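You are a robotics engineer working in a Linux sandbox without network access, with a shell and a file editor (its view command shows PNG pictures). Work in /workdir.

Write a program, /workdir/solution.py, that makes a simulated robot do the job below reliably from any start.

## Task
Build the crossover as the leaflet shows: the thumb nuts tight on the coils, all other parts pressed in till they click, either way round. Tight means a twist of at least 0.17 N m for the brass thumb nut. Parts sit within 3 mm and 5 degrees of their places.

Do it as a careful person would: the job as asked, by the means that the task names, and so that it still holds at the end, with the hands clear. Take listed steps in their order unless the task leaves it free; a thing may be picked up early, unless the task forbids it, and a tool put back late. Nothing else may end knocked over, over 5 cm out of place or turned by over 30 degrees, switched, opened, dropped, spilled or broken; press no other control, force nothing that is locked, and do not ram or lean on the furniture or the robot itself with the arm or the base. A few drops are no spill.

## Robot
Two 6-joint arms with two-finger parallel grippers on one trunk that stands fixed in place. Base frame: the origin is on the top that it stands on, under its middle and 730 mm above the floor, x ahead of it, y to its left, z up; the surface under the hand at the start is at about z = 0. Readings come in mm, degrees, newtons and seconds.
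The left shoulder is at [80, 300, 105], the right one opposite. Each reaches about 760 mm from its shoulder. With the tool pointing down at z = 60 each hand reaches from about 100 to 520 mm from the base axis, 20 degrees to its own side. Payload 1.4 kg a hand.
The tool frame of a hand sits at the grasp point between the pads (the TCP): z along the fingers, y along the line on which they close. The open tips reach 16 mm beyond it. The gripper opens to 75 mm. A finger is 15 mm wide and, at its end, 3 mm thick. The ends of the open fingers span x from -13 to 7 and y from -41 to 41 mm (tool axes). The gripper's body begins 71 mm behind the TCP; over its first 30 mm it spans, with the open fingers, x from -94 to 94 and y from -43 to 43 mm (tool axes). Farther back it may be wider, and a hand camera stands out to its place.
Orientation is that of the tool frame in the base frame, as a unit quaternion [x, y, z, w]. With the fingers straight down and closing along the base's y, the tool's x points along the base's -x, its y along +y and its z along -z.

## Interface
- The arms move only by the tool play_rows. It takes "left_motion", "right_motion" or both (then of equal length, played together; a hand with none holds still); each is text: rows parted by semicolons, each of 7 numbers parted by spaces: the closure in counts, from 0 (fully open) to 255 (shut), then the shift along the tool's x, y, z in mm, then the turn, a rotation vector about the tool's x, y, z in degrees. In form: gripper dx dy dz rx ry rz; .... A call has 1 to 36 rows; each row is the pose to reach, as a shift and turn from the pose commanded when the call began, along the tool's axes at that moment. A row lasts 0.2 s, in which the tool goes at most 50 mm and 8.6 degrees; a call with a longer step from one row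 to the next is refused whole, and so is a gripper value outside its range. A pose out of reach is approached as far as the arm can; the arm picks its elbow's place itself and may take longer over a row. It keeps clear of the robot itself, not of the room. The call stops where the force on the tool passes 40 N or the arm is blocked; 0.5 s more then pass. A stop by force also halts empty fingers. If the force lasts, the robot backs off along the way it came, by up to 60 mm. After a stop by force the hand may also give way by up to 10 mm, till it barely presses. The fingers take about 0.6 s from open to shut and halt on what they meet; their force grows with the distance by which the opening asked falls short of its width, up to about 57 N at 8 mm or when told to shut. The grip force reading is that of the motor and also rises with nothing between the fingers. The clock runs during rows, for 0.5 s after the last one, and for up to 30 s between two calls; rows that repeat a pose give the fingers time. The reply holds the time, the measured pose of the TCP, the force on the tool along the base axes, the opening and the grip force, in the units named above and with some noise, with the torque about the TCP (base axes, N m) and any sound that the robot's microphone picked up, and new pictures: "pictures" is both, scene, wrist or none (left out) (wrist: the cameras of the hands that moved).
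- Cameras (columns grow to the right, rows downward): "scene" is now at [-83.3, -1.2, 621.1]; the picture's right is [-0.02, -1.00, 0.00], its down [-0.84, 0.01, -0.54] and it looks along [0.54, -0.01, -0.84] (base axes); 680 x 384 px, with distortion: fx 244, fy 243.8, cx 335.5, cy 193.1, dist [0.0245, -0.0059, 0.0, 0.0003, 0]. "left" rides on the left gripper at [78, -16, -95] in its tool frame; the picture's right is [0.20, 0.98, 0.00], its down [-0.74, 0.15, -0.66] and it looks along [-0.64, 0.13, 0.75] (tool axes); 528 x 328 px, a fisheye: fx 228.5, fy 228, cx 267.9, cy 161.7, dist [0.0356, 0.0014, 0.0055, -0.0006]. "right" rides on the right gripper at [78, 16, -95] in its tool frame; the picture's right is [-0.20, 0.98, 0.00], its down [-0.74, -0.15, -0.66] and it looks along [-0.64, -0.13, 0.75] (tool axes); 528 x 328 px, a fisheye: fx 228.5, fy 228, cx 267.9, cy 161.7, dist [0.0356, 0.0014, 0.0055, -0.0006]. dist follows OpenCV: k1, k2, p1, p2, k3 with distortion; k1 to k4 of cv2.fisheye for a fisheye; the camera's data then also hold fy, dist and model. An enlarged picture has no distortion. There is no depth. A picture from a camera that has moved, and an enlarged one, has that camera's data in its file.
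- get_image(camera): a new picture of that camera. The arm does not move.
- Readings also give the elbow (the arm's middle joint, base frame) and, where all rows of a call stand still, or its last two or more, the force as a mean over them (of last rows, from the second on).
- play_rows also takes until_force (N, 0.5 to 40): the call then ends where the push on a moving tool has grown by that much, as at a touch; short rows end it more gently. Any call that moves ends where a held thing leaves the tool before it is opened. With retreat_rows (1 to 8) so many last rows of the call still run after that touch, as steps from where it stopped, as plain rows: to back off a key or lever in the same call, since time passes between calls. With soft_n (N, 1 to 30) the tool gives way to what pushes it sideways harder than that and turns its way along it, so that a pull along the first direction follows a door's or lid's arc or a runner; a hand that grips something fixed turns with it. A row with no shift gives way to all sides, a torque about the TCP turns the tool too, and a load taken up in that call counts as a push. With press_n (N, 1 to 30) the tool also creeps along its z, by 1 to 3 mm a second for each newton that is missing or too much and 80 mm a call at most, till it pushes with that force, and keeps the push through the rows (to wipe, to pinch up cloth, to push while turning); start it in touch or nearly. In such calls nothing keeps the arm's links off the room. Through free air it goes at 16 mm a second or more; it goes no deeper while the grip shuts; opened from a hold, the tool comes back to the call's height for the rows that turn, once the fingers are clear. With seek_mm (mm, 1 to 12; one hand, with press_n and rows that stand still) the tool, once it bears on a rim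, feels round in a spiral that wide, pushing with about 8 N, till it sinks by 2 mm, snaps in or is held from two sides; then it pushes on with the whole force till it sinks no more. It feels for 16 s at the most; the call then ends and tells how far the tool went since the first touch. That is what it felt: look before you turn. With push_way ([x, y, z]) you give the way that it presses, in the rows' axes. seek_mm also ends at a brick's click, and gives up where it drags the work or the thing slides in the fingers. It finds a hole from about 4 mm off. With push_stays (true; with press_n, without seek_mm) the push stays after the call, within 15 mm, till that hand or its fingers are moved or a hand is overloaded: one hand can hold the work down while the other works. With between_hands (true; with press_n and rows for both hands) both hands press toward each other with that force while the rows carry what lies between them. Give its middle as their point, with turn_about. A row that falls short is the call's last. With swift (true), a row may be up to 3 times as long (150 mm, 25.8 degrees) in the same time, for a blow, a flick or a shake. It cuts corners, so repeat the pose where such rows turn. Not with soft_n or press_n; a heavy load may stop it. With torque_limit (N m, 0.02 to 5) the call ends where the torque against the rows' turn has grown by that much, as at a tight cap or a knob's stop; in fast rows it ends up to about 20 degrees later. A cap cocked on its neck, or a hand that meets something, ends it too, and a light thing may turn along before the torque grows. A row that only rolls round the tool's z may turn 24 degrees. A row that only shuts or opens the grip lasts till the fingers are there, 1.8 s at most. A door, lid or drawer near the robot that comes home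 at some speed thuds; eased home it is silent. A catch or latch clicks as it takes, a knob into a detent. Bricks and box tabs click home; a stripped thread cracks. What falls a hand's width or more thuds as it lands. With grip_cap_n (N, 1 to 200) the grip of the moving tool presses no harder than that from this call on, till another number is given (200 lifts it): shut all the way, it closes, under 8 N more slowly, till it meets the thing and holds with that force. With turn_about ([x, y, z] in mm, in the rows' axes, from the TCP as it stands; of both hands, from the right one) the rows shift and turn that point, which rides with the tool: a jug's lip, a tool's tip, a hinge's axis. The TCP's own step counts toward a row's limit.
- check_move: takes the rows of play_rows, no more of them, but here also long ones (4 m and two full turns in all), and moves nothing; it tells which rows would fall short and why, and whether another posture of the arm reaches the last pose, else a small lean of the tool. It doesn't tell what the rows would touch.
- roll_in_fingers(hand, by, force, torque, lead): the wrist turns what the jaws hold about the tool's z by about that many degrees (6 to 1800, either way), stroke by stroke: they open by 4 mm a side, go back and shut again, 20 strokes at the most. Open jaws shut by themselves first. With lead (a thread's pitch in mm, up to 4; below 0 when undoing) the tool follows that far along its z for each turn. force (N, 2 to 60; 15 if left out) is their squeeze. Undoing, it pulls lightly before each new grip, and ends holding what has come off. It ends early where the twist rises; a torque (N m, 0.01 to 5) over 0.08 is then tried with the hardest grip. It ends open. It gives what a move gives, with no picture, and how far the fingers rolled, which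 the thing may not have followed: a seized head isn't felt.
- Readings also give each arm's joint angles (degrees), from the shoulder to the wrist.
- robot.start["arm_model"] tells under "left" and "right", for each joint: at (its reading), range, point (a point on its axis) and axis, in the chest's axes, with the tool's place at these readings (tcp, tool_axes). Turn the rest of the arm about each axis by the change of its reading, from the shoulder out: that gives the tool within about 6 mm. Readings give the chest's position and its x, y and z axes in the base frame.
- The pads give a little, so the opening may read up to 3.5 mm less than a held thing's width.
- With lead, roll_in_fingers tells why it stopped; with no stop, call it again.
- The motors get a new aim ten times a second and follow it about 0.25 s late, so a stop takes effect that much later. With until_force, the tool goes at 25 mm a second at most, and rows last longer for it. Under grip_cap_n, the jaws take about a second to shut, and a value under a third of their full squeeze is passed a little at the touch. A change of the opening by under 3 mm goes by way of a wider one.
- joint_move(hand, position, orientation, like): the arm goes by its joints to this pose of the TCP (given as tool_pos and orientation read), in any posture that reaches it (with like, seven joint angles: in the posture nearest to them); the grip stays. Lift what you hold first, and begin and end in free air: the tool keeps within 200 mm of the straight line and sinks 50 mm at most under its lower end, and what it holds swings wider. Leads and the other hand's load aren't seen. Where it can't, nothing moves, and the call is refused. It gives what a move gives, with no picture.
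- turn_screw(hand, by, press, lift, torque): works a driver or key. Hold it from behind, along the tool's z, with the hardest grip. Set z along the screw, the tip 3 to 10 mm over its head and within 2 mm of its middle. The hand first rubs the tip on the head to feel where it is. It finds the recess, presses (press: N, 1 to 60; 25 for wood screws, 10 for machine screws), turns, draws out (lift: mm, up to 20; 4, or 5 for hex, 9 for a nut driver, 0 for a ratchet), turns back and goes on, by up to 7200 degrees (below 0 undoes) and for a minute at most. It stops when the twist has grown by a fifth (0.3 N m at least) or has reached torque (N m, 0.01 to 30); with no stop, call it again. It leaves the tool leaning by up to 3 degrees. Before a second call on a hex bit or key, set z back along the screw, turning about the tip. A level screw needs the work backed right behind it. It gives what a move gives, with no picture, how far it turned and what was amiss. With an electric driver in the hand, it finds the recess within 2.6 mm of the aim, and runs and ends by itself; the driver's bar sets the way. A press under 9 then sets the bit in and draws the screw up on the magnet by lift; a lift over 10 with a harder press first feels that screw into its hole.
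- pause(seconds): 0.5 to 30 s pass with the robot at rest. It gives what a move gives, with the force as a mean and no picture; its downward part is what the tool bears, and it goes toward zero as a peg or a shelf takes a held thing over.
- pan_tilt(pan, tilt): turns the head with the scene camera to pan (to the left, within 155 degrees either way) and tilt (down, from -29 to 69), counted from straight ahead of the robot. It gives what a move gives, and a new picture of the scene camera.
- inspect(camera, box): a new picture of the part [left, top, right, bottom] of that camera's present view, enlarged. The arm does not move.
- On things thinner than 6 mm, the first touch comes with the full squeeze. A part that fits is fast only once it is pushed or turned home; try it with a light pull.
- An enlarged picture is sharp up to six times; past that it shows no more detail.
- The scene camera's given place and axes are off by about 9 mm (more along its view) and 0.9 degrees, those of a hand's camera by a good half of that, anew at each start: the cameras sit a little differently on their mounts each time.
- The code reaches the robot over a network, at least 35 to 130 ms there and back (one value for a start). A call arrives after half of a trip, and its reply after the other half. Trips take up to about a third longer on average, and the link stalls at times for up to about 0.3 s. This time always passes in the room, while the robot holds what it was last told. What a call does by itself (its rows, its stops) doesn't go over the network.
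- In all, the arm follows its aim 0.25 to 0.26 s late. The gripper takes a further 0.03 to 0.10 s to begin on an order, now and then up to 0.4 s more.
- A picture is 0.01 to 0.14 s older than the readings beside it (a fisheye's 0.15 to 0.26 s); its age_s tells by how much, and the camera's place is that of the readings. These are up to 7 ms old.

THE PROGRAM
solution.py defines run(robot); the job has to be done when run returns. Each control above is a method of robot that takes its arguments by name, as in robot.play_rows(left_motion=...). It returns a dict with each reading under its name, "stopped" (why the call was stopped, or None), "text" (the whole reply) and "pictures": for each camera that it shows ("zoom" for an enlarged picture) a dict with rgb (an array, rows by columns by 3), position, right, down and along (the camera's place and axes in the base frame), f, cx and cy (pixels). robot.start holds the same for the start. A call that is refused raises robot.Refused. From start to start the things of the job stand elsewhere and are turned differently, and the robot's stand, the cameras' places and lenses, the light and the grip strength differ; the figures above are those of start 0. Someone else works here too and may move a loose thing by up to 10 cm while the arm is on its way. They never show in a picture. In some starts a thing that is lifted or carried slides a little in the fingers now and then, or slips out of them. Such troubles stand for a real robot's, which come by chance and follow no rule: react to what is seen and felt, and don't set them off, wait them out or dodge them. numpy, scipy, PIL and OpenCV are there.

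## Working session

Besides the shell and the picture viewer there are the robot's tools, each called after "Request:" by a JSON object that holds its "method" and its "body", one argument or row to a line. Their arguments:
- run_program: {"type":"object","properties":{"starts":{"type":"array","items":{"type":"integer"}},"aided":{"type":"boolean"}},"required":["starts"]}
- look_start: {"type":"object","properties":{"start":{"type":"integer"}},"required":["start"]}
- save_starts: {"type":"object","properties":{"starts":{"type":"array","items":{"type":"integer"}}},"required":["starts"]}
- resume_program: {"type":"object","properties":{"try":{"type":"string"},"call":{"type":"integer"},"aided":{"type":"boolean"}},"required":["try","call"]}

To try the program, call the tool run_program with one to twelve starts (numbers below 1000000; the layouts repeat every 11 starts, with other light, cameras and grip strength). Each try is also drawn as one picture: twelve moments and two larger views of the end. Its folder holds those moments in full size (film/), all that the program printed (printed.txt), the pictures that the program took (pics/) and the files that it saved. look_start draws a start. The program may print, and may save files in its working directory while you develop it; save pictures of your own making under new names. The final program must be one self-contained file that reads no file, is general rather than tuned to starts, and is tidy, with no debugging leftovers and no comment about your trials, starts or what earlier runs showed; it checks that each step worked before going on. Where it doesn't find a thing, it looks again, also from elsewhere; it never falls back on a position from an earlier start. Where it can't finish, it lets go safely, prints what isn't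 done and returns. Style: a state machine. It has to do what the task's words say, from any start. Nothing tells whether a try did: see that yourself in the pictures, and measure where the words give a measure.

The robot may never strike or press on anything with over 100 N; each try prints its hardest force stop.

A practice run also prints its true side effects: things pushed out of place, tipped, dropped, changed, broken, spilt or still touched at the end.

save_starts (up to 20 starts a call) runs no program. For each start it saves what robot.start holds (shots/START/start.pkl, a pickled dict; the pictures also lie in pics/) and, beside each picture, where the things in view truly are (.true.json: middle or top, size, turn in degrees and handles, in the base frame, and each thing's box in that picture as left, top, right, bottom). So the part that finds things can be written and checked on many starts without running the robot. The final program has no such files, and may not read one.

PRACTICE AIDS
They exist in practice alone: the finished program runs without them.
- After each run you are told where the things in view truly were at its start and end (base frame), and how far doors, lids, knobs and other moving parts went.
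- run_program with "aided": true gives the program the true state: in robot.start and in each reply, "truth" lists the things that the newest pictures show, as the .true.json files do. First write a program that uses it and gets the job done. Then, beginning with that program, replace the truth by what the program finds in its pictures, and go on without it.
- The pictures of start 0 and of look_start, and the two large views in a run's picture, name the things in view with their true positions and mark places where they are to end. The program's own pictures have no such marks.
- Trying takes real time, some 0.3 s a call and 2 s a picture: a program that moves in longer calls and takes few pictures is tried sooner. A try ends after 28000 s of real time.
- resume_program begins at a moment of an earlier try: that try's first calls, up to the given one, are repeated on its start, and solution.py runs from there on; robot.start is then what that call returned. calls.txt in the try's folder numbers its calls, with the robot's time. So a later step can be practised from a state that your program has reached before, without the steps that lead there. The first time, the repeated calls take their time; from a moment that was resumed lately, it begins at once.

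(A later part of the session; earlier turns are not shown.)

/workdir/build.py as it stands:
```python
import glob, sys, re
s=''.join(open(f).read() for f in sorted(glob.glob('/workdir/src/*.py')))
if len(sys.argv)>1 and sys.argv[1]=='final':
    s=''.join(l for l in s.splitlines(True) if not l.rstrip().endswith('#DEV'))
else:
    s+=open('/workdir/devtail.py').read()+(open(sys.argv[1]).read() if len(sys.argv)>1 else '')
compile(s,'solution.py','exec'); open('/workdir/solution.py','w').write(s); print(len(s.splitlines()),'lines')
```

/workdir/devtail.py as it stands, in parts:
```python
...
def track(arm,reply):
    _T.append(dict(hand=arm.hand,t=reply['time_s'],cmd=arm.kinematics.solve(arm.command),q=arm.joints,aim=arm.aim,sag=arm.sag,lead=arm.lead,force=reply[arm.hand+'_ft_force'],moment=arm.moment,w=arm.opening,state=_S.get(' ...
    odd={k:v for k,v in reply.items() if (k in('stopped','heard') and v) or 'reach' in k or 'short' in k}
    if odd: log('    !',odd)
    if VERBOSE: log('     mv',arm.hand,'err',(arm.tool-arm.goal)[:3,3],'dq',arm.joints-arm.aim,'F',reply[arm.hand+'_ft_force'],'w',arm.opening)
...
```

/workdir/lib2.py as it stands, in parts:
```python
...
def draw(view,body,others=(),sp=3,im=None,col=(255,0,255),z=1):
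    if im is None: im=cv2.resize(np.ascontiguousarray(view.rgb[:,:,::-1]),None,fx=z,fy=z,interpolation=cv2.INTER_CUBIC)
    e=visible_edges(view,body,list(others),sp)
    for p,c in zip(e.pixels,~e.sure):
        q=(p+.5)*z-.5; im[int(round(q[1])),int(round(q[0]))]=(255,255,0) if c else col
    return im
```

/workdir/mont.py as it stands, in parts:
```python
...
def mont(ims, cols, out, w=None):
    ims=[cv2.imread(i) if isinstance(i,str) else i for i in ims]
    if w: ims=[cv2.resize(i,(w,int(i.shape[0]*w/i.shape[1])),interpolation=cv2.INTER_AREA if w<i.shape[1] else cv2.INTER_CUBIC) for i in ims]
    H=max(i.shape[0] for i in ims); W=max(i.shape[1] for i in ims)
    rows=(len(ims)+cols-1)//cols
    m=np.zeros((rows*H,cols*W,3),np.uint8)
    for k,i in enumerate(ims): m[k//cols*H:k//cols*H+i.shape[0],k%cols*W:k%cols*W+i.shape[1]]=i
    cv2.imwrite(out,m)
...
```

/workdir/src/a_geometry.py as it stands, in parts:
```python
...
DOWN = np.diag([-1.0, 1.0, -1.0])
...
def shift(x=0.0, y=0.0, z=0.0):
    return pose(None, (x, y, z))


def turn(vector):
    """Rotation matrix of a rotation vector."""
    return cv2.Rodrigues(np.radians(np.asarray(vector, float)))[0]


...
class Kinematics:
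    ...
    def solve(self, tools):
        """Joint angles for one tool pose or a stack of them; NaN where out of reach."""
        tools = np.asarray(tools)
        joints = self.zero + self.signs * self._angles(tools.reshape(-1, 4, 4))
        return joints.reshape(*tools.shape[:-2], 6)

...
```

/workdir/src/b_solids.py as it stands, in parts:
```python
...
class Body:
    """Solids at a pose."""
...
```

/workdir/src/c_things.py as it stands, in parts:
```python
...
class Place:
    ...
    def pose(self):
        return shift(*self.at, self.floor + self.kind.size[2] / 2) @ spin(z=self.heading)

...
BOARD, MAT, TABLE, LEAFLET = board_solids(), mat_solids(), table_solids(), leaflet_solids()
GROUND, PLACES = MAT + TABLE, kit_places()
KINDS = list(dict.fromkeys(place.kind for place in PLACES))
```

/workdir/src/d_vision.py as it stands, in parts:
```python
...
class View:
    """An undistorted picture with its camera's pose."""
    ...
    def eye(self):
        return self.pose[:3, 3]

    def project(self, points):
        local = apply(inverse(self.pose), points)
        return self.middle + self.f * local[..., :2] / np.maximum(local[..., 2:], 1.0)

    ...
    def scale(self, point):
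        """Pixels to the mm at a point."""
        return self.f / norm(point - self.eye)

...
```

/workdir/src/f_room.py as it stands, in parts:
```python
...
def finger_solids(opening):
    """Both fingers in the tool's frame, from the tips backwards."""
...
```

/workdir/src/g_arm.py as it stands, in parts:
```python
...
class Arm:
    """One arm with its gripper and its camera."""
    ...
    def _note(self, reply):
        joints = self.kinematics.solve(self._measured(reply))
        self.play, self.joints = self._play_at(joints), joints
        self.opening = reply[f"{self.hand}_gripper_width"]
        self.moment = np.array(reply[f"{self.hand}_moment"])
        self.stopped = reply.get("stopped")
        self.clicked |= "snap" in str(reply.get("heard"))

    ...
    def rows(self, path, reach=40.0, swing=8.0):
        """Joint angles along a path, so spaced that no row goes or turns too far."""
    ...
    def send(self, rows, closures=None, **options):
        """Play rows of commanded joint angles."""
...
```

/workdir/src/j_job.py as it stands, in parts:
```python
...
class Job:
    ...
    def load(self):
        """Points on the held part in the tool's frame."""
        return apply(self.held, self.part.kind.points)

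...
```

```bash
cd /workdir/runs && ls; for s in 5 9; do echo == $s; grep -v " mv " 021_start$s/log.txt | sed -n '/\[choose\]/,$p' | cut -c1-230; done
```

```text
002_start0
003_start0
004_start0
005_start3
005_start9
006_start0
006_start10
006_start6
006_start7
007_start0
007_start6
007_start7
008_start0
009_start3
010_start1
010_start3
010_start9
011_start0
012_start0
013_start0
014_start0
015_start0
016_start0
017_start0
018_start0
018_start11
018_start22
018_start33
018_start6
019_start0
019_start11
019_start22
019_start33
019_start6
020_start11
020_start12
020_start13
020_start14
020_start15
020_start16
020_start17
020_start18
020_start19
020_start20
020_start21
021_start0
021_start3
021_start5
021_start9
== 5
[choose] t=98 real=193 call=44
  plan fuse [  92.57 -298.37   -1.31    0.09   -0.96  162.5 ] ('right', 10, 25.0, array([  88.61, -297.3 ,   14.16,   -1.62,  -14.82,  -17.48]), 'cost', np.float64(3.6), True, array([  48., -112.,   11.,    0.,    0.,   90.]))
[look] t=98 real=193 call=44
  travel right share 0 spare 17.8
     pic 16 look
  seen 0.96 1.0 [ 0.07 -1.37 -4.19] tilt 0.5
  plan fuse [  92.65 -299.74   -5.5     0.     -0.66  161.57] ('right', 10, 25.0, array([  88.21, -298.4 ,   11.9 ,   -1.95,  -14.87,  -18.38]), 'cost', np.float64(4.8), True, array([  48., -112.,   11.,    0.,    0.,   90.]))
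[grasp] t=104 real=202 call=46
  held 0.82 [-0.63  0.49  2.41 -2.49  0.67  0.61]
     pic 17 held
[carry] t=113 real=215 call=54
  carry 0.8030705773259669
  travel right share 0 spare 2.0
[align] t=117 real=222 call=55
  register 0.75 1010 [ 0.42  0.03  0.2   0.14 -0.09  0.13]
     pic 18 board
  held 0.75 [ 1.95 -0.14  1.62  0.1  -3.06 -1.42]
     pic 19 held
  offset 1.93 height 24.2
  register 0.7 803 [-0.08  0.54  0.19  0.1   0.12 -0.08]
     pic 20 board
  held 0.76 [ 1.45 -0.1   1.1   0.31 -1.98 -0.81]
     pic 21 held
  offset 1.19 height 10.1
  register 0.68 705 [ 0.07 -0.15  0.38  0.01 -0.05 -0.09]
     pic 22 board
  held 0.73 [ 1.25 -0.16  0.83  0.08 -1.49 -0.12]
     pic 23 held
  offset 1.43 height 10.3
  register 0.67 658 [-0.48 -0.42  0.25  0.15  0.08 -0.13]
     pic 24 board
  held 0.71 [ 0.47 -0.03  0.3   0.31 -0.54 -0.17]
     pic 25 held
  offset 2.0 height 8.4
  register 0.66 727 [ 0.1  -1.03 -0.58 -0.28 -0.08 -0.14]
     pic 26 board
  held 0.71 [ 0.2   0.02  0.11  0.04 -0.39 -0.2 ]
     pic 27 held
  offset 2.16 height 8.4
  register 0.65 630 [ 0.46 -0.54  0.23  0.11  0.08 -0.1 ]
     pic 28 board
  held 0.7 [ 0.02  0.    0.01 -0.1  -0.07  0.04]
     pic 29 held
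  offset 2.19 height 8.7
[insert] t=144 real=333 call=85
  entered -1.0 offset 1.72 False
  register 0.65 636 [-0.12 -0.39  0.41  0.02 -0.1   0.09]
     pic 30 board
  held 0.78 [ 0.19  0.15  0.23 -0.33  0.   -1.1 ]
     pic 31 held
  blocked, offset 2.3
[align] t=151 real=361 call=92
  register 0.65 635 [ 0.1  -0.28 -1.56 -0.32  0.15 -0.01]
     pic 32 board
  held 0.79 [-0.05 -0.08 -0.06  0.09  0.09  0.31]
     pic 33 held
  offset 2.24 height 5.9
  register 0.64 589 [ 0.43 -0.23 -2.02  0.54 -0.02  0.14]
     pic 34 board
  held 0.8 [-0.02 -0.04 -0.01  0.31 -0.06  0.38]
     pic 35 held
  offset 2.23 height 6.1
  register 0.63 559 [-0.72  2.79  2.75 -0.14 -0.13  0.17]
     pic 36 board
  held 0.74 [ 0.12  0.18 -0.08  0.48 -0.62 -0.45]
     pic 37 held
  offset 10.63 height 13.5
  register 0.64 600 [ 0.42 -0.28  0.42 -0.03  0.    0.07]
     pic 38 board
  held 0.69 [ 0.1  -0.2   0.11 -0.38  0.04  0.4 ]
     pic 39 held
  offset 2.53 height 9.1
  register 0.65 644 [-0.17 -0.9  -0.32 -0.14  0.12 -0.1 ]
     pic 40 board
  held 0.68 [-0.15 -0.03 -0.08 -0.06  0.35  0.08]
     pic 41 held
  offset 2.27 height 8.8
  register 0.65 618 [ 0.44 -0.26  0.36  0.1  -0.13 -0.07]
     pic 42 board
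  held 0.68 [ 0.06 -0.03  0.03 -0.09 -0.    0.09]
     pic 43 held
  offset 2.34 height 8.3
[insert] t=179 real=473 call=122
  entered 0.2 offset 1.76 False
  register 0.64 558 [ 0.08 -0.57  0.27 -0.09 -0.04 -0.02]
     pic 44 board
  held 0.77 [-0.28  0.05 -0.2   0.33  0.15  0.15]
     pic 45 held
  blocked, offset 2.03
[align] t=186 real=501 call=129
  register 0.65 649 [ 0.55 -1.77 -0.73 -0.21  0.05 -0.23]
     pic 46 board
  held 0.73 [ 0.17 -0.03  0.11 -0.37 -0.19  0.12]
     pic 47 held
  offset 2.22 height 8.8
  register 0.66 664 [-0.55  0.41 -0.24 -0.17  0.11  0.16]
     pic 48 board
  held 0.69 [ 0.1  -0.06  0.09  0.14 -0.02 -0.  ]
     pic 49 held
  offset 2.16 height 8.8
  register 0.65 657 [ 1.21 -1.27  0.29  0.07 -0.12 -0.21]
     pic 50 board
  held 0.7 [ 0.07  0.01  0.03  0.   -0.19 -0.11]
     pic 51 held
  offset 2.21 height 8.7
  register 0.65 643 [-0.73  0.21  0.31 -0.1   0.02  0.1 ]
     pic 52 board
  held 0.69 [-0.36  0.08 -0.15 -0.16  0.51 -0.05]
     pic 53 held
  offset 1.72 height 8.8
  register 0.64 604 [-0.24 -0.38 -0.59 -0.05  0.07 -0.04]
     pic 54 board
  held 0.7 [ 0.1  -0.03  0.    0.08 -0.19  0.14]
     pic 55 held
  offset 1.76 height 8.8
  register 0.65 628 [ 0.65 -0.94 -0.14 -0.1  -0.03 -0.09]
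     pic 56 board
  held 0.71 [ 0.41 -0.03  0.22 -0.07 -0.49 -0.15]
     pic 57 held
  offset 2.18 height 9.0
[insert] t=214 real=611 call=159
  entered 1.4 offset 1.32 False
  register 0.64 644 [ 0.54 -0.9   0.95  0.08 -0.04 -0.12]
     pic 58 board
  held 0.72 [-2.38  0.3  -1.47 -0.1   2.21  0.19]
     pic 59 held
  blocked, offset 0.79
[align] t=221 real=638 call=166
  register 0.52 -234 [-2.81  5.4   0.24  0.67 -0.04  0.49]
     pic 60 board
TROUBLE the board does not show in the hand's picture
[recover] t=221 real=640 call=167
[stop] t=221 real=640 call=167
  travel right share 0 spare 14.4
END t=228 real=651 call=171
== 9
[choose] t=94 real=190 call=42
  plan large coil [-122.17  259.11    3.01    0.77   -0.72   -4.52] ('left', 58, 73.0, array([-125.78,  261.25,   18.45,   -3.58,  -15.04,  -34.45]), 'cost', np.float64(3.7), True, array([40., 85., 15.,  0.,  0.,  0.]))
[look] t=94 real=190 call=42
  travel right share 0 spare 61.3
  travel left share 0.3 spare 9.9
     pic 15 look
  seen 0.97 0.95 [-1.68  2.58  1.42] tilt 0.5
  plan large coil [-123.85  261.68    4.44    0.14   -0.52   -4.52] ('left', 58, 73.0, array([-127.4 ,  264.  ,   19.86,   -4.25,  -15.02,  -34.37]), 'cost', np.float64(3.8), True, array([40., 85., 15.,  0.,  0.,  0.]))
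[grasp] t=104 real=204 call=46
  held 0.87 [ 1.04 -0.65  0.16 -0.58 -0.45 -0.08]
     pic 16 held
[carry] t=113 real=220 call=53
  carry 2.183345082268817
  travel left share 0 spare 2.0
[align] t=116 real=225 call=54
  register 0.88 1350 [-1.25 -0.58  0.56 -0.05 -0.12  0.21]
     pic 17 board
  held 0.79 [-1.06  0.37 -0.61  0.16  0.41  0.04]
     pic 18 held
  offset 1.08 height 51.7
  register 0.88 1412 [ 0.31 -0.25 -0.19  0.04 -0.12 -0.1 ]
     pic 19 board
  held 0.78 [-0.07  0.04  0.07  0.06  0.02  0.03]
     pic 20 held
  offset 2.55 height 44.2
  register 0.88 1490 [ 0.13  0.08  0.2  -0.   -0.   -0.07]
     pic 21 board
  held 0.79 [ 0.01 -0.02 -0.   -0.   -0.02  0.01]
     pic 22 held
  offset 0.87 height 44.4
  register 0.88 1474 [ 0.46  0.07 -0.27  0.04  0.    0.07]
     pic 23 board
  held 0.78 [ 0.02 -0.01 -0.04  0.02  0.04  0.  ]
     pic 24 held
  offset 0.74 height 43.9
  register 0.89 1474 [-0.87  0.2  -0.85  0.02  0.18 -0.1 ]
     pic 25 board
  held 0.79 [-0.05  0.03  0.14 -0.03 -0.12 -0.03]
     pic 26 held
  offset 1.2 height 44.9
  register 0.88 1424 [-0.07 -0.29  0.64  0.13 -0.09  0.12]
     pic 27 board
  held 0.78 [-0.03  0.01  0.05 -0.   -0.05  0.02]
     pic 28 held
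  offset 1.07 height 44.8
[insert] t=144 real=296 call=84
  entered 0.0 offset 0.35 False
  register 0.88 1412 [ 0.99  0.58  1.26 -0.13 -0.19  0.18]
     pic 29 board
  held 0.78 [ 0.15 -0.06 -0.31  0.04  0.23 -0.1 ]
     pic 30 held
  blocked, offset 1.38
[align] t=151 real=315 call=91
  register 0.87 1480 [ 0.29 -0.47 -0.71 -0.12  0.03 -0.23]
     pic 31 board
  held 0.79 [-0.06  0.03  0.1   0.   -0.02 -0.02]
     pic 32 held
  offset 2.75 height 42.4
  register 0.88 1503 [-0.06 -0.2   0.32  0.01 -0.09 -0.05]
     pic 33 board
  held 0.79 [-0.01  0.01  0.02 -0.   -0.01 -0.01]
     pic 34 held
  offset 2.75 height 42.4
  register 0.88 1476 [-0.1  -0.27 -0.49  0.06  0.1   0.2 ]
     pic 35 board
  held 0.78 [-0.06  0.02  0.16 -0.03 -0.19  0.01]
     pic 36 held
  offset 0.37 height 43.7
[insert] t=160 real=338 call=101
  entered -6.5 offset 1.03 False
[lower] t=162 real=341 call=102
  lowered 28.7 offset 0.87
TROUBLE the large coil sticks on its stud
[recover] t=164 real=347 call=103
[stop] t=164 real=347 call=103
  travel left share 0 spare 18.4
END t=170 real=355 call=107
```

```bash
cd /workdir && cat lib2.py mont.py shape.py; ls runs/021_start3
```

```text
from lib import *
for _f in sorted(glob.glob('/workdir/src/[b-z]_*.py')): exec(compile(open(_f).read(),_f,'exec'))
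from mont import mont
def draw(view,body,others=(),sp=3,im=None,col=(255,0,255),z=1):
    if im is None: im=cv2.resize(np.ascontiguousarray(view.rgb[:,:,::-1]),None,fx=z,fy=z,interpolation=cv2.INTER_CUBIC)
    e=visible_edges(view,body,list(others),sp)
    for p,c in zip(e.pixels,~e.sure):
        q=(p+.5)*z-.5; im[int(round(q[1])),int(round(q[0]))]=(255,255,0) if c else col
    return im
import sys, cv2, numpy as np
def mont(ims, cols, out, w=None):
    ims=[cv2.imread(i) if isinstance(i,str) else i for i in ims]
    if w: ims=[cv2.resize(i,(w,int(i.shape[0]*w/i.shape[1])),interpolation=cv2.INTER_AREA if w<i.shape[1] else cv2.INTER_CUBIC) for i in ims]
    H=max(i.shape[0] for i in ims); W=max(i.shape[1] for i in ims)
    rows=(len(ims)+cols-1)//cols
    m=np.zeros((rows*H,cols*W,3),np.uint8)
    for k,i in enumerate(ims): m[k//cols*H:k//cols*H+i.shape[0],k%cols*W:k%cols*W+i.shape[1]]=i
    cv2.imwrite(out,m)
if __name__=='__main__':
    mont(sys.argv[3:],int(sys.argv[1]),'/workdir/v/m.png',int(sys.argv[2]) or None)
from lib2 import *
def refine_shape(make,P,items,free=None,rounds=4,prior=None,step=1.0,sp=4,verbose=True):
    """items: list of dict(view,pose,others[,prior,expected,make]); joint GN with per-item pose marginalised"""
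    P=dict(P); keys=free or list(P)
    for rd in range(rounds):
        H=np.eye(len(keys))*0.3; g=np.zeros(len(keys)); sup=[]; cache={}
        for it in items:
            arg=it.get('arg')
            if arg not in cache:
                mk=(lambda p: make(p,arg)) if arg is not None else make
                cache[arg]=(mk(P),[mk({**P,k:P[k]+1e-3}) for k in keys])
            S,Sd=cache[arg]
            v=it['view']; pr=it.get('prior',information(30,5))
            f=fit_pose(v,Body(S,it['pose']),it['others'],pr,(2*step,step) if rd==0 else (step,),sp,it.get('expected')); it['pose']=f.pose; sup.append(f.support); it['support']=f.support
            e=visible_edges(v,Body(S,f.pose),it['others'],sp)
            if len(e.points)<12: continue
            eye=apply(inverse(f.pose),v.eye); seg=np.concatenate([s.outline(eye) for s in S])
            a=seg[:,0]; d=seg[:,1]-a; idx=[]; fr=[]
            for ch in np.array_split(e.points,max(1,len(e.points)//200)):
                t=np.clip(((ch[:,None]-a)*d).sum(-1)/np.maximum((d*d).sum(-1),1e-9),0,1); i=norm(a+t[...,None]*d-ch[:,None]).argmin(1); idx.append(i); fr.append(t[np.arange(len(i)),i])
            idx=np.concatenate(idx); fr=np.concatenate(fr)[:,None]
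            off,st=edge_profiles(v,e,step)
            peak=(st[:,1:-1]>=st[:,:-2])&(st[:,1:-1]>st[:,2:]); cu=np.minimum(st[:,:-2]-2*st[:,1:-1]+st[:,2:],-1e-6)
            pl=off[1:-1]+step*np.clip((st[:,:-2]-st[:,2:])/(2*cu),-.5,.5); sh=peak*np.minimum(st[:,1:-1],.6)**2*np.exp(-.5*(pl/(step*(2.5 if rd<rounds-2 else 1.5)))**2); sh/=sh.sum(1,keepdims=True)+.006
            w=sh.sum(1); res=(sh*pl).sum(1)
            pts=apply(f.pose,e.points); J=[]
            for j in range(6):
                s6=np.zeros(6); s6[j]=1e-3; J.append(((v.project(apply(nudge(f.pose,s6,f.pose[:3,3]),e.points))-e.pixels)*e.normals).sum(1)*1e3)
            for s2 in Sd:
                sg=np.concatenate([s.outline(eye) for s in s2])
                if sg.shape!=seg.shape: J.append(np.zeros(len(w))); continue
                dp=(sg-seg)[idx]; dp=dp[:,0]*(1-fr)+dp[:,1]*fr
                J.append(np.clip(((v.project(apply(f.pose,e.points+dp))-e.pixels)*e.normals).sum(1)*1e3,-100,100))
            J=np.array(J).T; sc=min(1,60/len(w))/(0.6*step)**2; A=sc*(J.T*w)@J; b=sc*J.T@res; A[:6,:6]+=pr
            b[:6]+=pr@difference(it['expected'],f.pose,f.pose[:3,3]) if it.get('expected') is not None else 0
            K=A[6:,:6]@np.linalg.inv(A[:6,:6]); H+=A[6:,6:]-K@A[:6,6:]; g+=b[6:]-K@b[:6]
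        dx=np.linalg.solve(H,g)
        for k,x in zip(keys,dx): P[k]=float(P[k]+np.clip(1.3*x,-1,1))
        if verbose: print(rd,np.mean(sup).round(3),np.abs(dx).max().round(2),flush=True)
    print({k:round(P[k],2) for k in keys})
    return P
calib.pkl
calls.txt
film
film.png
k001.pkl
k001_raw.png
k002.pkl
k002_raw.png
k003.pkl
k003_raw.png
k004.pkl
k004_raw.png
k005.pkl
k005_raw.png
k006.pkl
k006_raw.png
k007.pkl
k007_raw.png
k008.pkl
k008_raw.png
k009.pkl
k009_raw.png
k010.pkl
k010_raw.png
k011.pkl
k011_raw.png
k012.pkl
k012_raw.png
k013.pkl
k013_raw.png
k014.pkl
k014_raw.png
k015.pkl
k015_raw.png
k016.pkl
k016_raw.png
k017.pkl
k017_raw.png
k018.pkl
k018_raw.png
k019.pkl
k019_raw.png
k020.pkl
k020_raw.png
k021.pkl
k021_raw.png
k022.pkl
k022_raw.png
k023.pkl
k023_raw.png
k024.pkl
k024_raw.png
k025.pkl
k025_raw.png
k026.pkl
k026_raw.png
k027.pkl
k027_raw.png
k028.pkl
k028_raw.png
k029.pkl
k029_raw.png
k030.pkl
k030_raw.png
k031.pkl
k031_raw.png
k032.pkl
k032_raw.png
k033.pkl
k033_raw.png
k034.pkl
k034_raw.png
k035.pkl
k035_raw.png
k036.pkl
k036_raw.png
log.txt
pics
printed.txt
solution.py
track.pkl
```

```bash
cd /workdir && cat > ov.py <<'E'
from lib2 import *
import sys, pickle
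KN={k.name:k for k in KINDS}
def load_k(run,n):
    d=pickle.load(open(f'/workdir/runs/{run}/k{n:03d}.pkl','rb')); im=cv2.imread(f'/workdir/runs/{run}/k{n:03d}_raw.png')
    v=View(dict(rgb=im[:,:,::-1],f=d['f'],cx=d['middle'][0],cy=d['middle'][1]),d['pose']); d['view']=v
    act=[a for a in d['arms'] if not a[3]]; a=act[-1] if act else d['arms'][0]; d['arm']=a
    d['tool']=v.pose@inverse(a[1]); d['fing']=Body(finger_solids(a[2]),d['tool'])
    d['P']=[Body(KN[n].solids,p) for n,p in d['parts']]
    d['fixed']=[Body(BOARD,np.eye(4)),Body(GROUND,np.eye(4))]
    d['B']=Body(KN[d['kind']].solids,d['body']) if d['tag'] in('held','look') and d['body'] is not None else None
    if d['tag']=='board' and d['held'] is not None: d['B']=Body(KN[d['kind']].solids,d['tool']@d['held'])
    return d
def overlay(run,n,z=1,crop=None,raw=False):
    d=load_k(run,n); v=d['view']; B=[d['B']] if d['B'] else []
    if raw: im=cv2.resize(np.ascontiguousarray(v.rgb[:,:,::-1]),None,fx=z,fy=z,interpolation=cv2.INTER_CUBIC)
    else:
        im=draw(v,d['fixed'][0],[d['fixed'][1],d['fing'],*B,*d['P']],5,z=z,col=(0,255,255))
        im=draw(v,d['fing'],[*d['fixed'],*B,*d['P']],4,im=im,z=z,col=(0,0,255))
        if B: im=draw(v,B[0],[*d['fixed'],d['fing'],*d['P']],3,im=im,z=z)
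    if crop and B:
        c=v.project(B[0].pose[:3,3])*z; r=crop*v.scale(B[0].pose[:3,3])*z
        im=cv2.getRectSubPix(im,(int(2*r),int(2*r)),(float(round(c[0]))+.5*(1-int(2*r)%2),float(round(c[1]))+.5*(1-int(2*r)%2)))
    cv2.putText(im,f"{n} {d['tag']}",(3,14),0,.5,(255,255,255),1)
    return im
if __name__=='__main__':
    run=sys.argv[1]; cols=int(sys.argv[2]); z=float(sys.argv[3]); crop=float(sys.argv[4])
    ims=[overlay(run,int(n.rstrip('r')),z,crop,n.endswith('r')) for n in sys.argv[5:]]
    print([i.shape for i in ims]); mont(ims,cols,'/workdir/v/m.png')
E
export OMP_NUM_THREADS=1; python ov.py 021_start5 3 1 0 17 19 25 31 37 60
```

```text
[(528, 528, 3), (528, 528, 3), (528, 528, 3), (528, 528, 3), (528, 528, 3), (528, 528, 3)]
```

View /workdir/v/m.png

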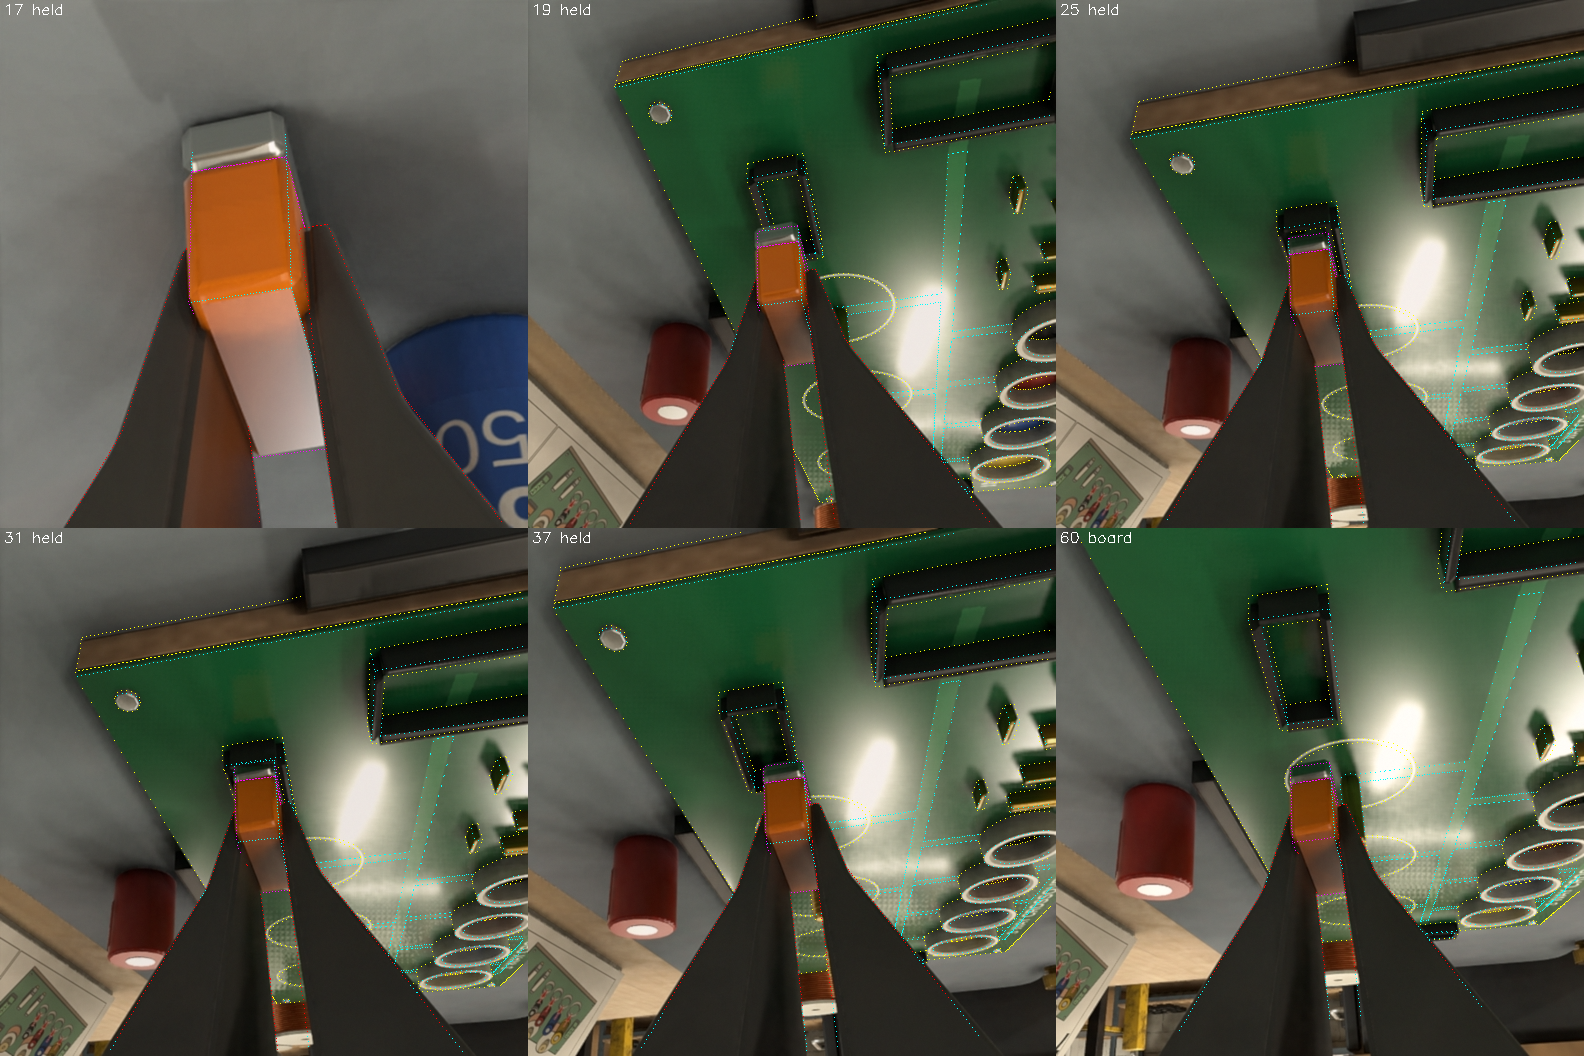

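```bash
cd /workdir && cat > tsv.py <<'E'
import pickle,sys,numpy as np
np.set_printoptions(precision=2,suppress=True,linewidth=220,floatmode='fixed',sign=' ')
T=pickle.load(open(f'runs/{sys.argv[1]}/track.pkl','rb'))
a,b=int(sys.argv[2]),int(sys.argv[3])
for p,t in zip(T,T[1:]):
    if a<=t['call']<=b and p['hand']==t['hand']:
        print(t['call'],f"{t['t']:6.1f}",'dcmd',t['cmd']-p['cmd'],'dq',t['q']-p['q'],'q-cmd',t['q']-t['cmd'])
E
python tsv.py 021_start9 53 101
```

```text
53  113.4 dcmd [ -0.11  -1.77 -10.82  12.93  -0.36  -0.35] dq [ 0.25 -1.63 -9.50 12.50  0.02  0.19] q-cmd [ 0.30  0.20  1.01  0.01  0.31  0.44]
54  115.8 dcmd [ 32.22  42.95 -45.13  -1.89   7.95  36.12] dq [ 31.75  43.04 -45.16  -1.93   7.11  35.38] q-cmd [-0.18  0.29  0.98 -0.03 -0.52 -0.31]
56  117.6 dcmd [ 0.11 -0.79  2.65 -2.18  0.39 -0.39] dq [ 0.22  0.11  1.98 -1.61  0.75 -0.09] q-cmd [-0.06  1.19  0.32  0.54 -0.17 -0.01]
57  118.7 dcmd [-0.48 -0.40  0.16 -0.57 -0.81  0.24] dq [-0.33 -0.32  0.18 -0.63 -0.35  0.16] q-cmd [ 0.09  1.26  0.34  0.49  0.29 -0.09]
58  119.7 dcmd [ 0.39 -0.07 -0.28  0.44 -0.01 -0.39] dq [ 0.31 -0.08  0.04  0.37 -0.04 -0.16] q-cmd [ 0.01  1.26  0.66  0.42  0.26  0.13]
59  120.7 dcmd [-0.45  0.24 -0.08 -0.71  0.09  0.36] dq [-0.33  0.06 -0.14 -0.62 -0.03  0.01] q-cmd [ 0.14  1.08  0.60  0.50  0.14 -0.21]
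61  122.3 dcmd [ 0.13 -0.29  0.32  0.84 -0.28  0.07] dq [ 0.04 -0.20  0.31  0.30 -0.29  0.08] q-cmd [ 0.05  1.16  0.60 -0.04  0.12 -0.20]
62  123.3 dcmd [-0.09  0.53 -0.54 -0.07  0.61 -0.20] dq [-0.10  0.06 -0.04  0.04  0.34  0.12] q-cmd [ 0.04  0.70  1.09  0.07 -0.15  0.12]
63  124.3 dcmd [ 0.29 -0.14 -0.07 -0.13 -0.54 -0.27] dq [ 0.22 -0.10 -0.08 -0.06 -0.08 -0.24] q-cmd [-0.02  0.73  1.08  0.14  0.31  0.14]
64  125.3 dcmd [-0.32  0.28  0.13  0.26 -0.02  0.51] dq [-0.24  0.09 -0.04  0.27 -0.16  0.37] q-cmd [ 0.06  0.54  0.92  0.15  0.18  0.01]
66  127.0 dcmd [ 0.38 -0.14  0.16 -0.63  0.46 -0.57] dq [ 0.16  0.12 -0.19 -0.26  0.02 -0.54] q-cmd [-0.17  0.80  0.57  0.52 -0.27  0.03]
67  128.0 dcmd [-0.08 -0.39  0.34  0.52  0.09  0.74] dq [ 0.05 -0.09  0.46  0.12  0.20  0.39] q-cmd [-0.04  1.10  0.69  0.12 -0.15 -0.31]
68  129.0 dcmd [-0.07  0.23 -0.66 -0.40 -0.50 -0.36] dq [-0.04 -0.03 -0.28 -0.31 -0.12  0.06] q-cmd [-0.00  0.85  1.07  0.21  0.23  0.11]
69  130.0 dcmd [ 0.06  0.09  0.44  0.62  0.25 -0.18] dq [-0.07 -0.04  0.12  0.38 -0.10 -0.14] q-cmd [-0.13  0.72  0.76 -0.03 -0.12  0.15]
71  131.7 dcmd [ 0.21 -0.24 -0.03 -0.67  0.15  0.21] dq [ 0.24  0.09 -0.18  0.01  0.28  0.07] q-cmd [-0.10  1.05  0.61  0.65  0.00  0.00]
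72  132.7 dcmd [-0.44 -0.25  0.33 -0.18 -0.56 -0.22] dq [-0.22 -0.09  0.13 -0.35 -0.45 -0.06] q-cmd [ 0.12  1.21  0.40  0.47  0.12  0.16]
73  133.7 dcmd [ 0.14  0.07 -0.06  0.64  0.65  0.14] dq [-0.03 -0.06  0.16  0.33  0.39 -0.05] q-cmd [-0.05  1.08  0.62  0.17 -0.15 -0.03]
74  134.7 dcmd [ 0.05  0.19 -0.35 -0.66 -0.55  0.16] dq [ 0.17 -0.03 -0.25 -0.24 -0.22  0.17] q-cmd [ 0.07  0.86  0.71  0.59  0.18 -0.01]
76  136.3 dcmd [-0.28  0.33 -0.14  0.69  0.53 -0.23] dq [-0.14  0.08 -0.02  0.25  0.36 -0.30] q-cmd [ 0.21  0.61  0.83  0.16  0.01 -0.08]
77  137.3 dcmd [ 0.09 -0.04  0.02 -0.47 -0.65  0.54] dq [-0.12  0.03 -0.02 -0.13 -0.66  0.32] q-cmd [-0.01  0.69  0.79  0.50  0.01 -0.30]
78  138.3 dcmd [ 0.33 -0.05  0.03  0.46  0.85 -0.39] dq [ 0.29  0.00 -0.01  0.23  0.58  0.00] q-cmd [-0.04  0.74  0.75  0.27 -0.26  0.09]
79  139.3 dcmd [-0.35  0.01  0.02 -0.60 -0.56 -0.06] dq [-0.19 -0.01  0.04 -0.39 -0.08 -0.09] q-cmd [ 0.12  0.72  0.76  0.48  0.21  0.05]
81  141.0 dcmd [-0.17  0.26  0.00  0.69 -0.33 -0.21] dq [-0.08 -0.05  0.10  0.15 -0.28 -0.02] q-cmd [ 0.21  0.41  0.86 -0.07  0.26  0.24]
82  142.0 dcmd [-0.05  0.13 -0.32 -0.05  0.01 -0.12] dq [-0.12  0.09 -0.13  0.17  0.08 -0.02] q-cmd [ 0.14  0.38  1.06  0.15  0.33  0.34]
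83  143.0 dcmd [ 0.37 -0.06  0.27 -0.50 -0.19 -0.10] dq [ 0.15  0.21 -0.17  0.02 -0.39 -0.39] q-cmd [-0.08  0.64  0.61  0.67  0.14  0.05]
84  144.0 dcmd [-0.16 -0.50  0.30 -0.12  0.71  0.64] dq [-0.25 -0.06  0.10 -0.34  0.30  0.41] q-cmd [-0.18  1.08  0.41  0.45 -0.27 -0.18]
85  145.4 dcmd [ 0.44  0.60  1.78 -1.42 -0.17 -0.52] dq [ 0.43 -0.05  0.59 -0.51  0.13 -0.28] q-cmd [-0.19  0.43 -0.78  1.36  0.04  0.06]
87  147.3 dcmd [-0.03 -0.50 -2.15  2.03  0.10  0.02] dq [ 0.03 -0.04 -0.34  0.98  0.14  0.12] q-cmd [-0.13  0.90  1.03  0.31  0.08  0.17]
88  148.3 dcmd [ 0.22 -0.28  0.76 -0.63 -0.23  0.43] dq [ 0.12 -0.09  0.28 -0.60 -0.36  0.16] q-cmd [-0.23  1.08  0.55  0.33 -0.06 -0.10]
89  149.3 dcmd [-0.36  0.23 -0.49  0.59  0.60 -0.43] dq [-0.24 -0.05 -0.08  0.44  0.34 -0.39] q-cmd [-0.11  0.80  0.96  0.18 -0.32 -0.07]
90  150.3 dcmd [ 0.29  0.14  0.15 -0.83 -0.55  0.67] dq [ 0.20  0.08 -0.12 -0.61 -0.31  0.21] q-cmd [-0.20  0.73  0.70  0.40 -0.07 -0.53]
91  151.3 dcmd [-0.30 -0.23  0.31  0.73  0.56  0.11] dq [-0.05 -0.03  0.22  0.70  0.46  0.40] q-cmd [ 0.05  0.93  0.62  0.37 -0.17 -0.24]
93  152.9 dcmd [ 0.05 -0.15 -0.55 -0.77 -0.53 -0.38] dq [ 0.02 -0.01 -0.10 -0.85 -0.20 -0.21] q-cmd [ 0.03  1.08  1.07  0.29  0.17 -0.06]
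94  153.9 dcmd [-0.07 -0.01  0.14  1.02  0.40  0.48] dq [-0.08 -0.15  0.04  0.60  0.18  0.38] q-cmd [ 0.02  0.93  0.97 -0.14 -0.05 -0.16]
95  154.9 dcmd [ 0.09  0.40 -0.15 -0.49 -0.46 -0.59] dq [ 0.03  0.25 -0.59 -0.06 -0.31 -0.30] q-cmd [-0.03  0.78  0.53  0.29  0.10  0.13]
96  155.9 dcmd [-0.05 -0.58  0.84  0.18  0.60  0.49] dq [-0.04 -0.08  0.63  0.32  0.35  0.43] q-cmd [-0.02  1.29  0.32  0.43 -0.15  0.07]
98  157.8 dcmd [-0.20  0.14 -0.61 -0.48 -0.62 -0.70] dq [-0.11 -0.07  0.03 -0.59 -0.32 -0.57] q-cmd [ 0.08  1.09  0.96  0.31  0.15  0.20]
99  158.8 dcmd [ 0.12  0.21 -0.14  0.81  0.50  0.62] dq [ 0.08  0.15 -0.28  0.63  0.19  0.31] q-cmd [ 0.04  1.02  0.82  0.14 -0.16 -0.11]
100  159.8 dcmd [-0.17 -0.43  0.49 -0.77 -0.48 -0.45] dq [-0.09 -0.33  0.37 -0.64 -0.16 -0.18] q-cmd [ 0.12  1.12  0.71  0.26  0.17  0.15]
```

```bash
cd /workdir/runs && for r in 00[3-9]* 01[0-7]*; do echo "$r $(wc -l < $r/calls.txt) $(ls $r | grep -v -e film -e pics -e calls -e solution -e printed | head -4 | tr '\n' ' ')"; done; for r in 011_start0 012_start0 013_start0; do echo "== $r"; sed -n '/^def run/,$p' $r/solution.py | cut -c1-220 | head -50; done
```

```text
003_start0 40 
004_start0 63 log.pkl log.txt 
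005_start3 90 log.pkl log.txt 
005_start9 90 log.pkl log.txt 
006_start0 32 log.txt part_0.png part_1.png part_2.png 
006_start10 8 log.pkl log.txt part_0.png part_1.png 
006_start6  log.txt 
006_start7  log.txt 
007_start0 16 log.pkl log.txt part_0.png part_1.png 
007_start6 8 log.pkl log.txt part_0.png part_1.png 
007_start7 8 log.pkl log.txt part_0.png part_1.png 
008_start0 16 log.pkl log.txt 
009_start3 25 log.pkl log.txt 
010_start1 16 log.pkl log.txt 
010_start3 16 log.pkl log.txt 
010_start9 16 log.pkl log.txt 
011_start0 18 log.pkl log.txt 
012_start0 43 log.pkl log.txt 
013_start0 37 log.txt 
014_start0 42 log.pkl log.txt 
015_start0 49 log.pkl log.txt 
016_start0 104 log.pkl log.txt 
017_start0 85 log.pkl log.txt 
== 011_start0
def run(robot):
    d=Exp(robot); h='left'
    d.goj(h,pose(down(-40),[209,220,100])); d.line(h,pose(down(-40),[209,220,33])); d.st(h,'down')
    d.g(h,255); d.line(h,pose(down(-40),[209,220,110])); d.st(h,'up'); t=d.truth('medium',[209,220,100],h)
    d.goj(h,pose(down(-40),[397,73,95])); d.st(h,'over')
    d.servo(h,'medium',[397,73,82],3)
    d.line(h,shift(2,0,0)@d.cmd[h]); d.st(h,'off'); d.truth('medium',[397,73,82],h)
    r=d.line(h,shift(0,0,-8)@d.cmd[h]); d.st(h,'near')
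    r=d.play(h,[d.cmd[h]]*10,press_n=10,seek_mm=5,pictures='wrist'); d.st(h,'seek'); d.txt(r); d.say(list(r.keys()))
    d.truth('medium',[397,73,50],h)
    r=d.play(h,[d.cmd[h]]*2); d.st(h,'after'); d.txt(r)
    d.save()
== 012_start0
def run(robot):
    d=Exp(robot); h='left'
    d.g(h,0); d.truth('medium',[397,73,50],h); d.line(h,pose(down(-40),[400,79,110]))
    d.goj(h,pose(down(-90),[177,29,90])); d.line(h,pose(down(-90),[177,29,22])); d.st(h,'down')
    d.g(h,255); d.line(h,pose(down(-90),[177,29,110])); d.st(h,'up'); t=d.truth('nut',[177,25,100],h)
    d.goj(h,pose(down(-40),[400,79,95])); d.st(h,'over')
    d.servo(h,'nut',[397,73,76],3)
    r=d.play(h,[d.cmd[h]]*10,press_n=6,seek_mm=4,pictures='wrist'); d.st(h,'seek'); d.txt(r)
    d.cmd[h]=d.pose(h)
    d.truth('nut',[397,73,50],h)
    for i in range(4):
        r=d.call('roll_in_fingers',hand=h,by=360,lead=1.0,torque=0.25,force=15); d.st(h,'roll'); d.txt(r)
        d.truth('nut',[397,73,50],h)
    d.save()
== 013_start0
def run(robot):
    d=Exp(robot); h='left'; k=d.k[h]; d.grip[h]=255
    d.say(k.low,k.high)
    P=d.pose(h); c=P[:3,3].copy()
    for y in range(-180,181,20): d.say(y,k.solve(pose(down(y),c)),k.margin(k.solve(pose(down(y),c))))
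    def roll(a,b,**kw):
        n=int(np.ceil(abs(b-a)/15))
        return d.play(h,[pose(down(a+(b-a)*(i+1)/n),c) for i in range(n)],**kw)
    yaw=-40
    for i in range(14):
        r=roll(yaw,-140,torque_limit=0.25,press_n=3); d.st(h,'turn'); d.txt(r); d.say(r['left_moment'])
        t=d.truth('nut',[397,73,50],h)
        if r['stopped']: break
        d.cmd[h]=d.pose(h); c[2]=d.cmd[h][2,3]
        d.g(h,120,2)
        roll(-140,20); yaw=20; d.st(h,'back')
        d.g(h,255,2)
    d.save()bash: 006_start6/calls.txt: No such file or directory
bash: 006_start7/calls.txt: No such file or directory
```

```bash
cd /workdir && cat > cfg_sv.py <<'E'
def run(robot):
    arm=Arm(robot,'left'); k=arm.kinematics; R=[]
    T=pose(turn((0,0,-40))@DOWN,(390,100,130)); q0=k.solve(T)
    arm.send(arm.rows([arm.joints,q0])+[q0])
    def rec(tag,r=None):
        if r: arm._note(r)
        R.append((tag,k.solve(arm.command),arm.joints))
    for i in range(15): rec('pause',robot.pause(seconds=0.5))
    for i in range(8): rec('pause3',robot.pause(seconds=3))
    for i in range(15): arm.send([q0]); rec('zero1')
    for i in range(12): arm.send([q0]*6); rec('zero6')
    def line(a,b,n): return [k.solve(shift(z=a+(b-a)*(i+1)/n)@T) for i in range(n)]
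    for n,hold,h in ((2,1,8),(1,0,8),(8,4,8),(3,0,25)):
        for i in range(14):
            arm.send(line(0,h,2)); rec(f'up{n}_{hold}_{h}')
            arm.send(line(h,0,n)+[q0]*hold); rec(f'down{n}_{hold}_{h}')
    for i in range(14):
        arm.send(line(0,10,2)+line(10,0,2)+[q0]); rec('updown')
    pickle.dump(R,open('sv.pkl','wb'))
E
python build.py cfg_sv.py
```

```text
2040 lines
```

Request:
{"method": "run_program", "body": {
  "starts": [0]
}}

```text
start 0: the program ran to its end; ended at 186 s after 177 calls; force stops 0; side effects: none; picture: runs/022_start0/film.png
truly, at the start (base frame, mm): large copper coil middle [439.0, 339.0, 26.0], turned 177.0 degrees; medium copper coil middle [209.0, 220.0, 24.0], turned -47.0 degrees; small copper coil middle [195.0, 306.0, 22.0], turned -26.0 degrees; brass thumb nut middle [339.0, 392.0, 21.0], turned -101.0 degrees; brass thumb nut middle [177.0, 25.0, 10.0], turned -119.0 degrees; brass thumb nut middle [484.0, 120.0, 21.0], turned -150.0 degrees; ceramic resistor middle [330.0, -224.0, 20.0], turned -116.0 degrees; ceramic resistor middle [256.0, -291.0, 20.0], turned -137.0 degrees; green terminal block middle [227.0, 68.0, 21.0], turned -5.0 degrees; green terminal block middle [396.0, -250.0, 21.0], turned 93.0 degrees; orange blade fuse middle [195.0, -229.0, 22.0], turned -110.0 degrees; yellow can capacitor middle [478.0, -97.0, 34.0], turned 41.0 degrees; blue can capacitor middle [558.0, -261.0, 20.0], turned 65.0 degrees; red can capacitor middle [493.0, -226.0, 29.0], turned 13.0 degrees; black can capacitor middle [323.0, -125.0, 26.0], turned 7.0 degrees; circuit board middle [357.0, 65.0, 38.0], turned -90.0 degrees
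truly, at the end (base frame, mm): large copper coil middle [439.0, 339.0, 26.0], turned 177.0 degrees; medium copper coil middle [209.0, 220.0, 24.0], turned -47.0 degrees; small copper coil middle [195.0, 306.0, 22.0], turned -26.0 degrees; brass thumb nut middle [339.0, 392.0, 21.0], turned -101.0 degrees; brass thumb nut middle [177.0, 25.0, 10.0], turned -119.0 degrees; brass thumb nut middle [484.0, 120.0, 21.0], turned -150.0 degrees; ceramic resistor middle [330.0, -224.0, 20.0], turned -116.0 degrees; ceramic resistor middle [256.0, -291.0, 20.0], turned -137.0 degrees; green terminal block middle [227.0, 68.0, 21.0], turned -5.0 degrees; green terminal block middle [396.0, -250.0, 21.0], turned 93.0 degrees; orange blade fuse middle [195.0, -229.0, 22.0], turned -110.0 degrees; yellow can capacitor middle [478.0, -97.0, 34.0], turned 41.0 degrees; blue can capacitor middle [558.0, -261.0, 20.0], turned 65.0 degrees; red can capacitor middle [493.0, -226.0, 29.0], turned 13.0 degrees; black can capacitor middle [323.0, -125.0, 26.0], turned 7.0 degrees; circuit board middle [357.0, 65.0, 38.0], turned -90.0 degrees
```

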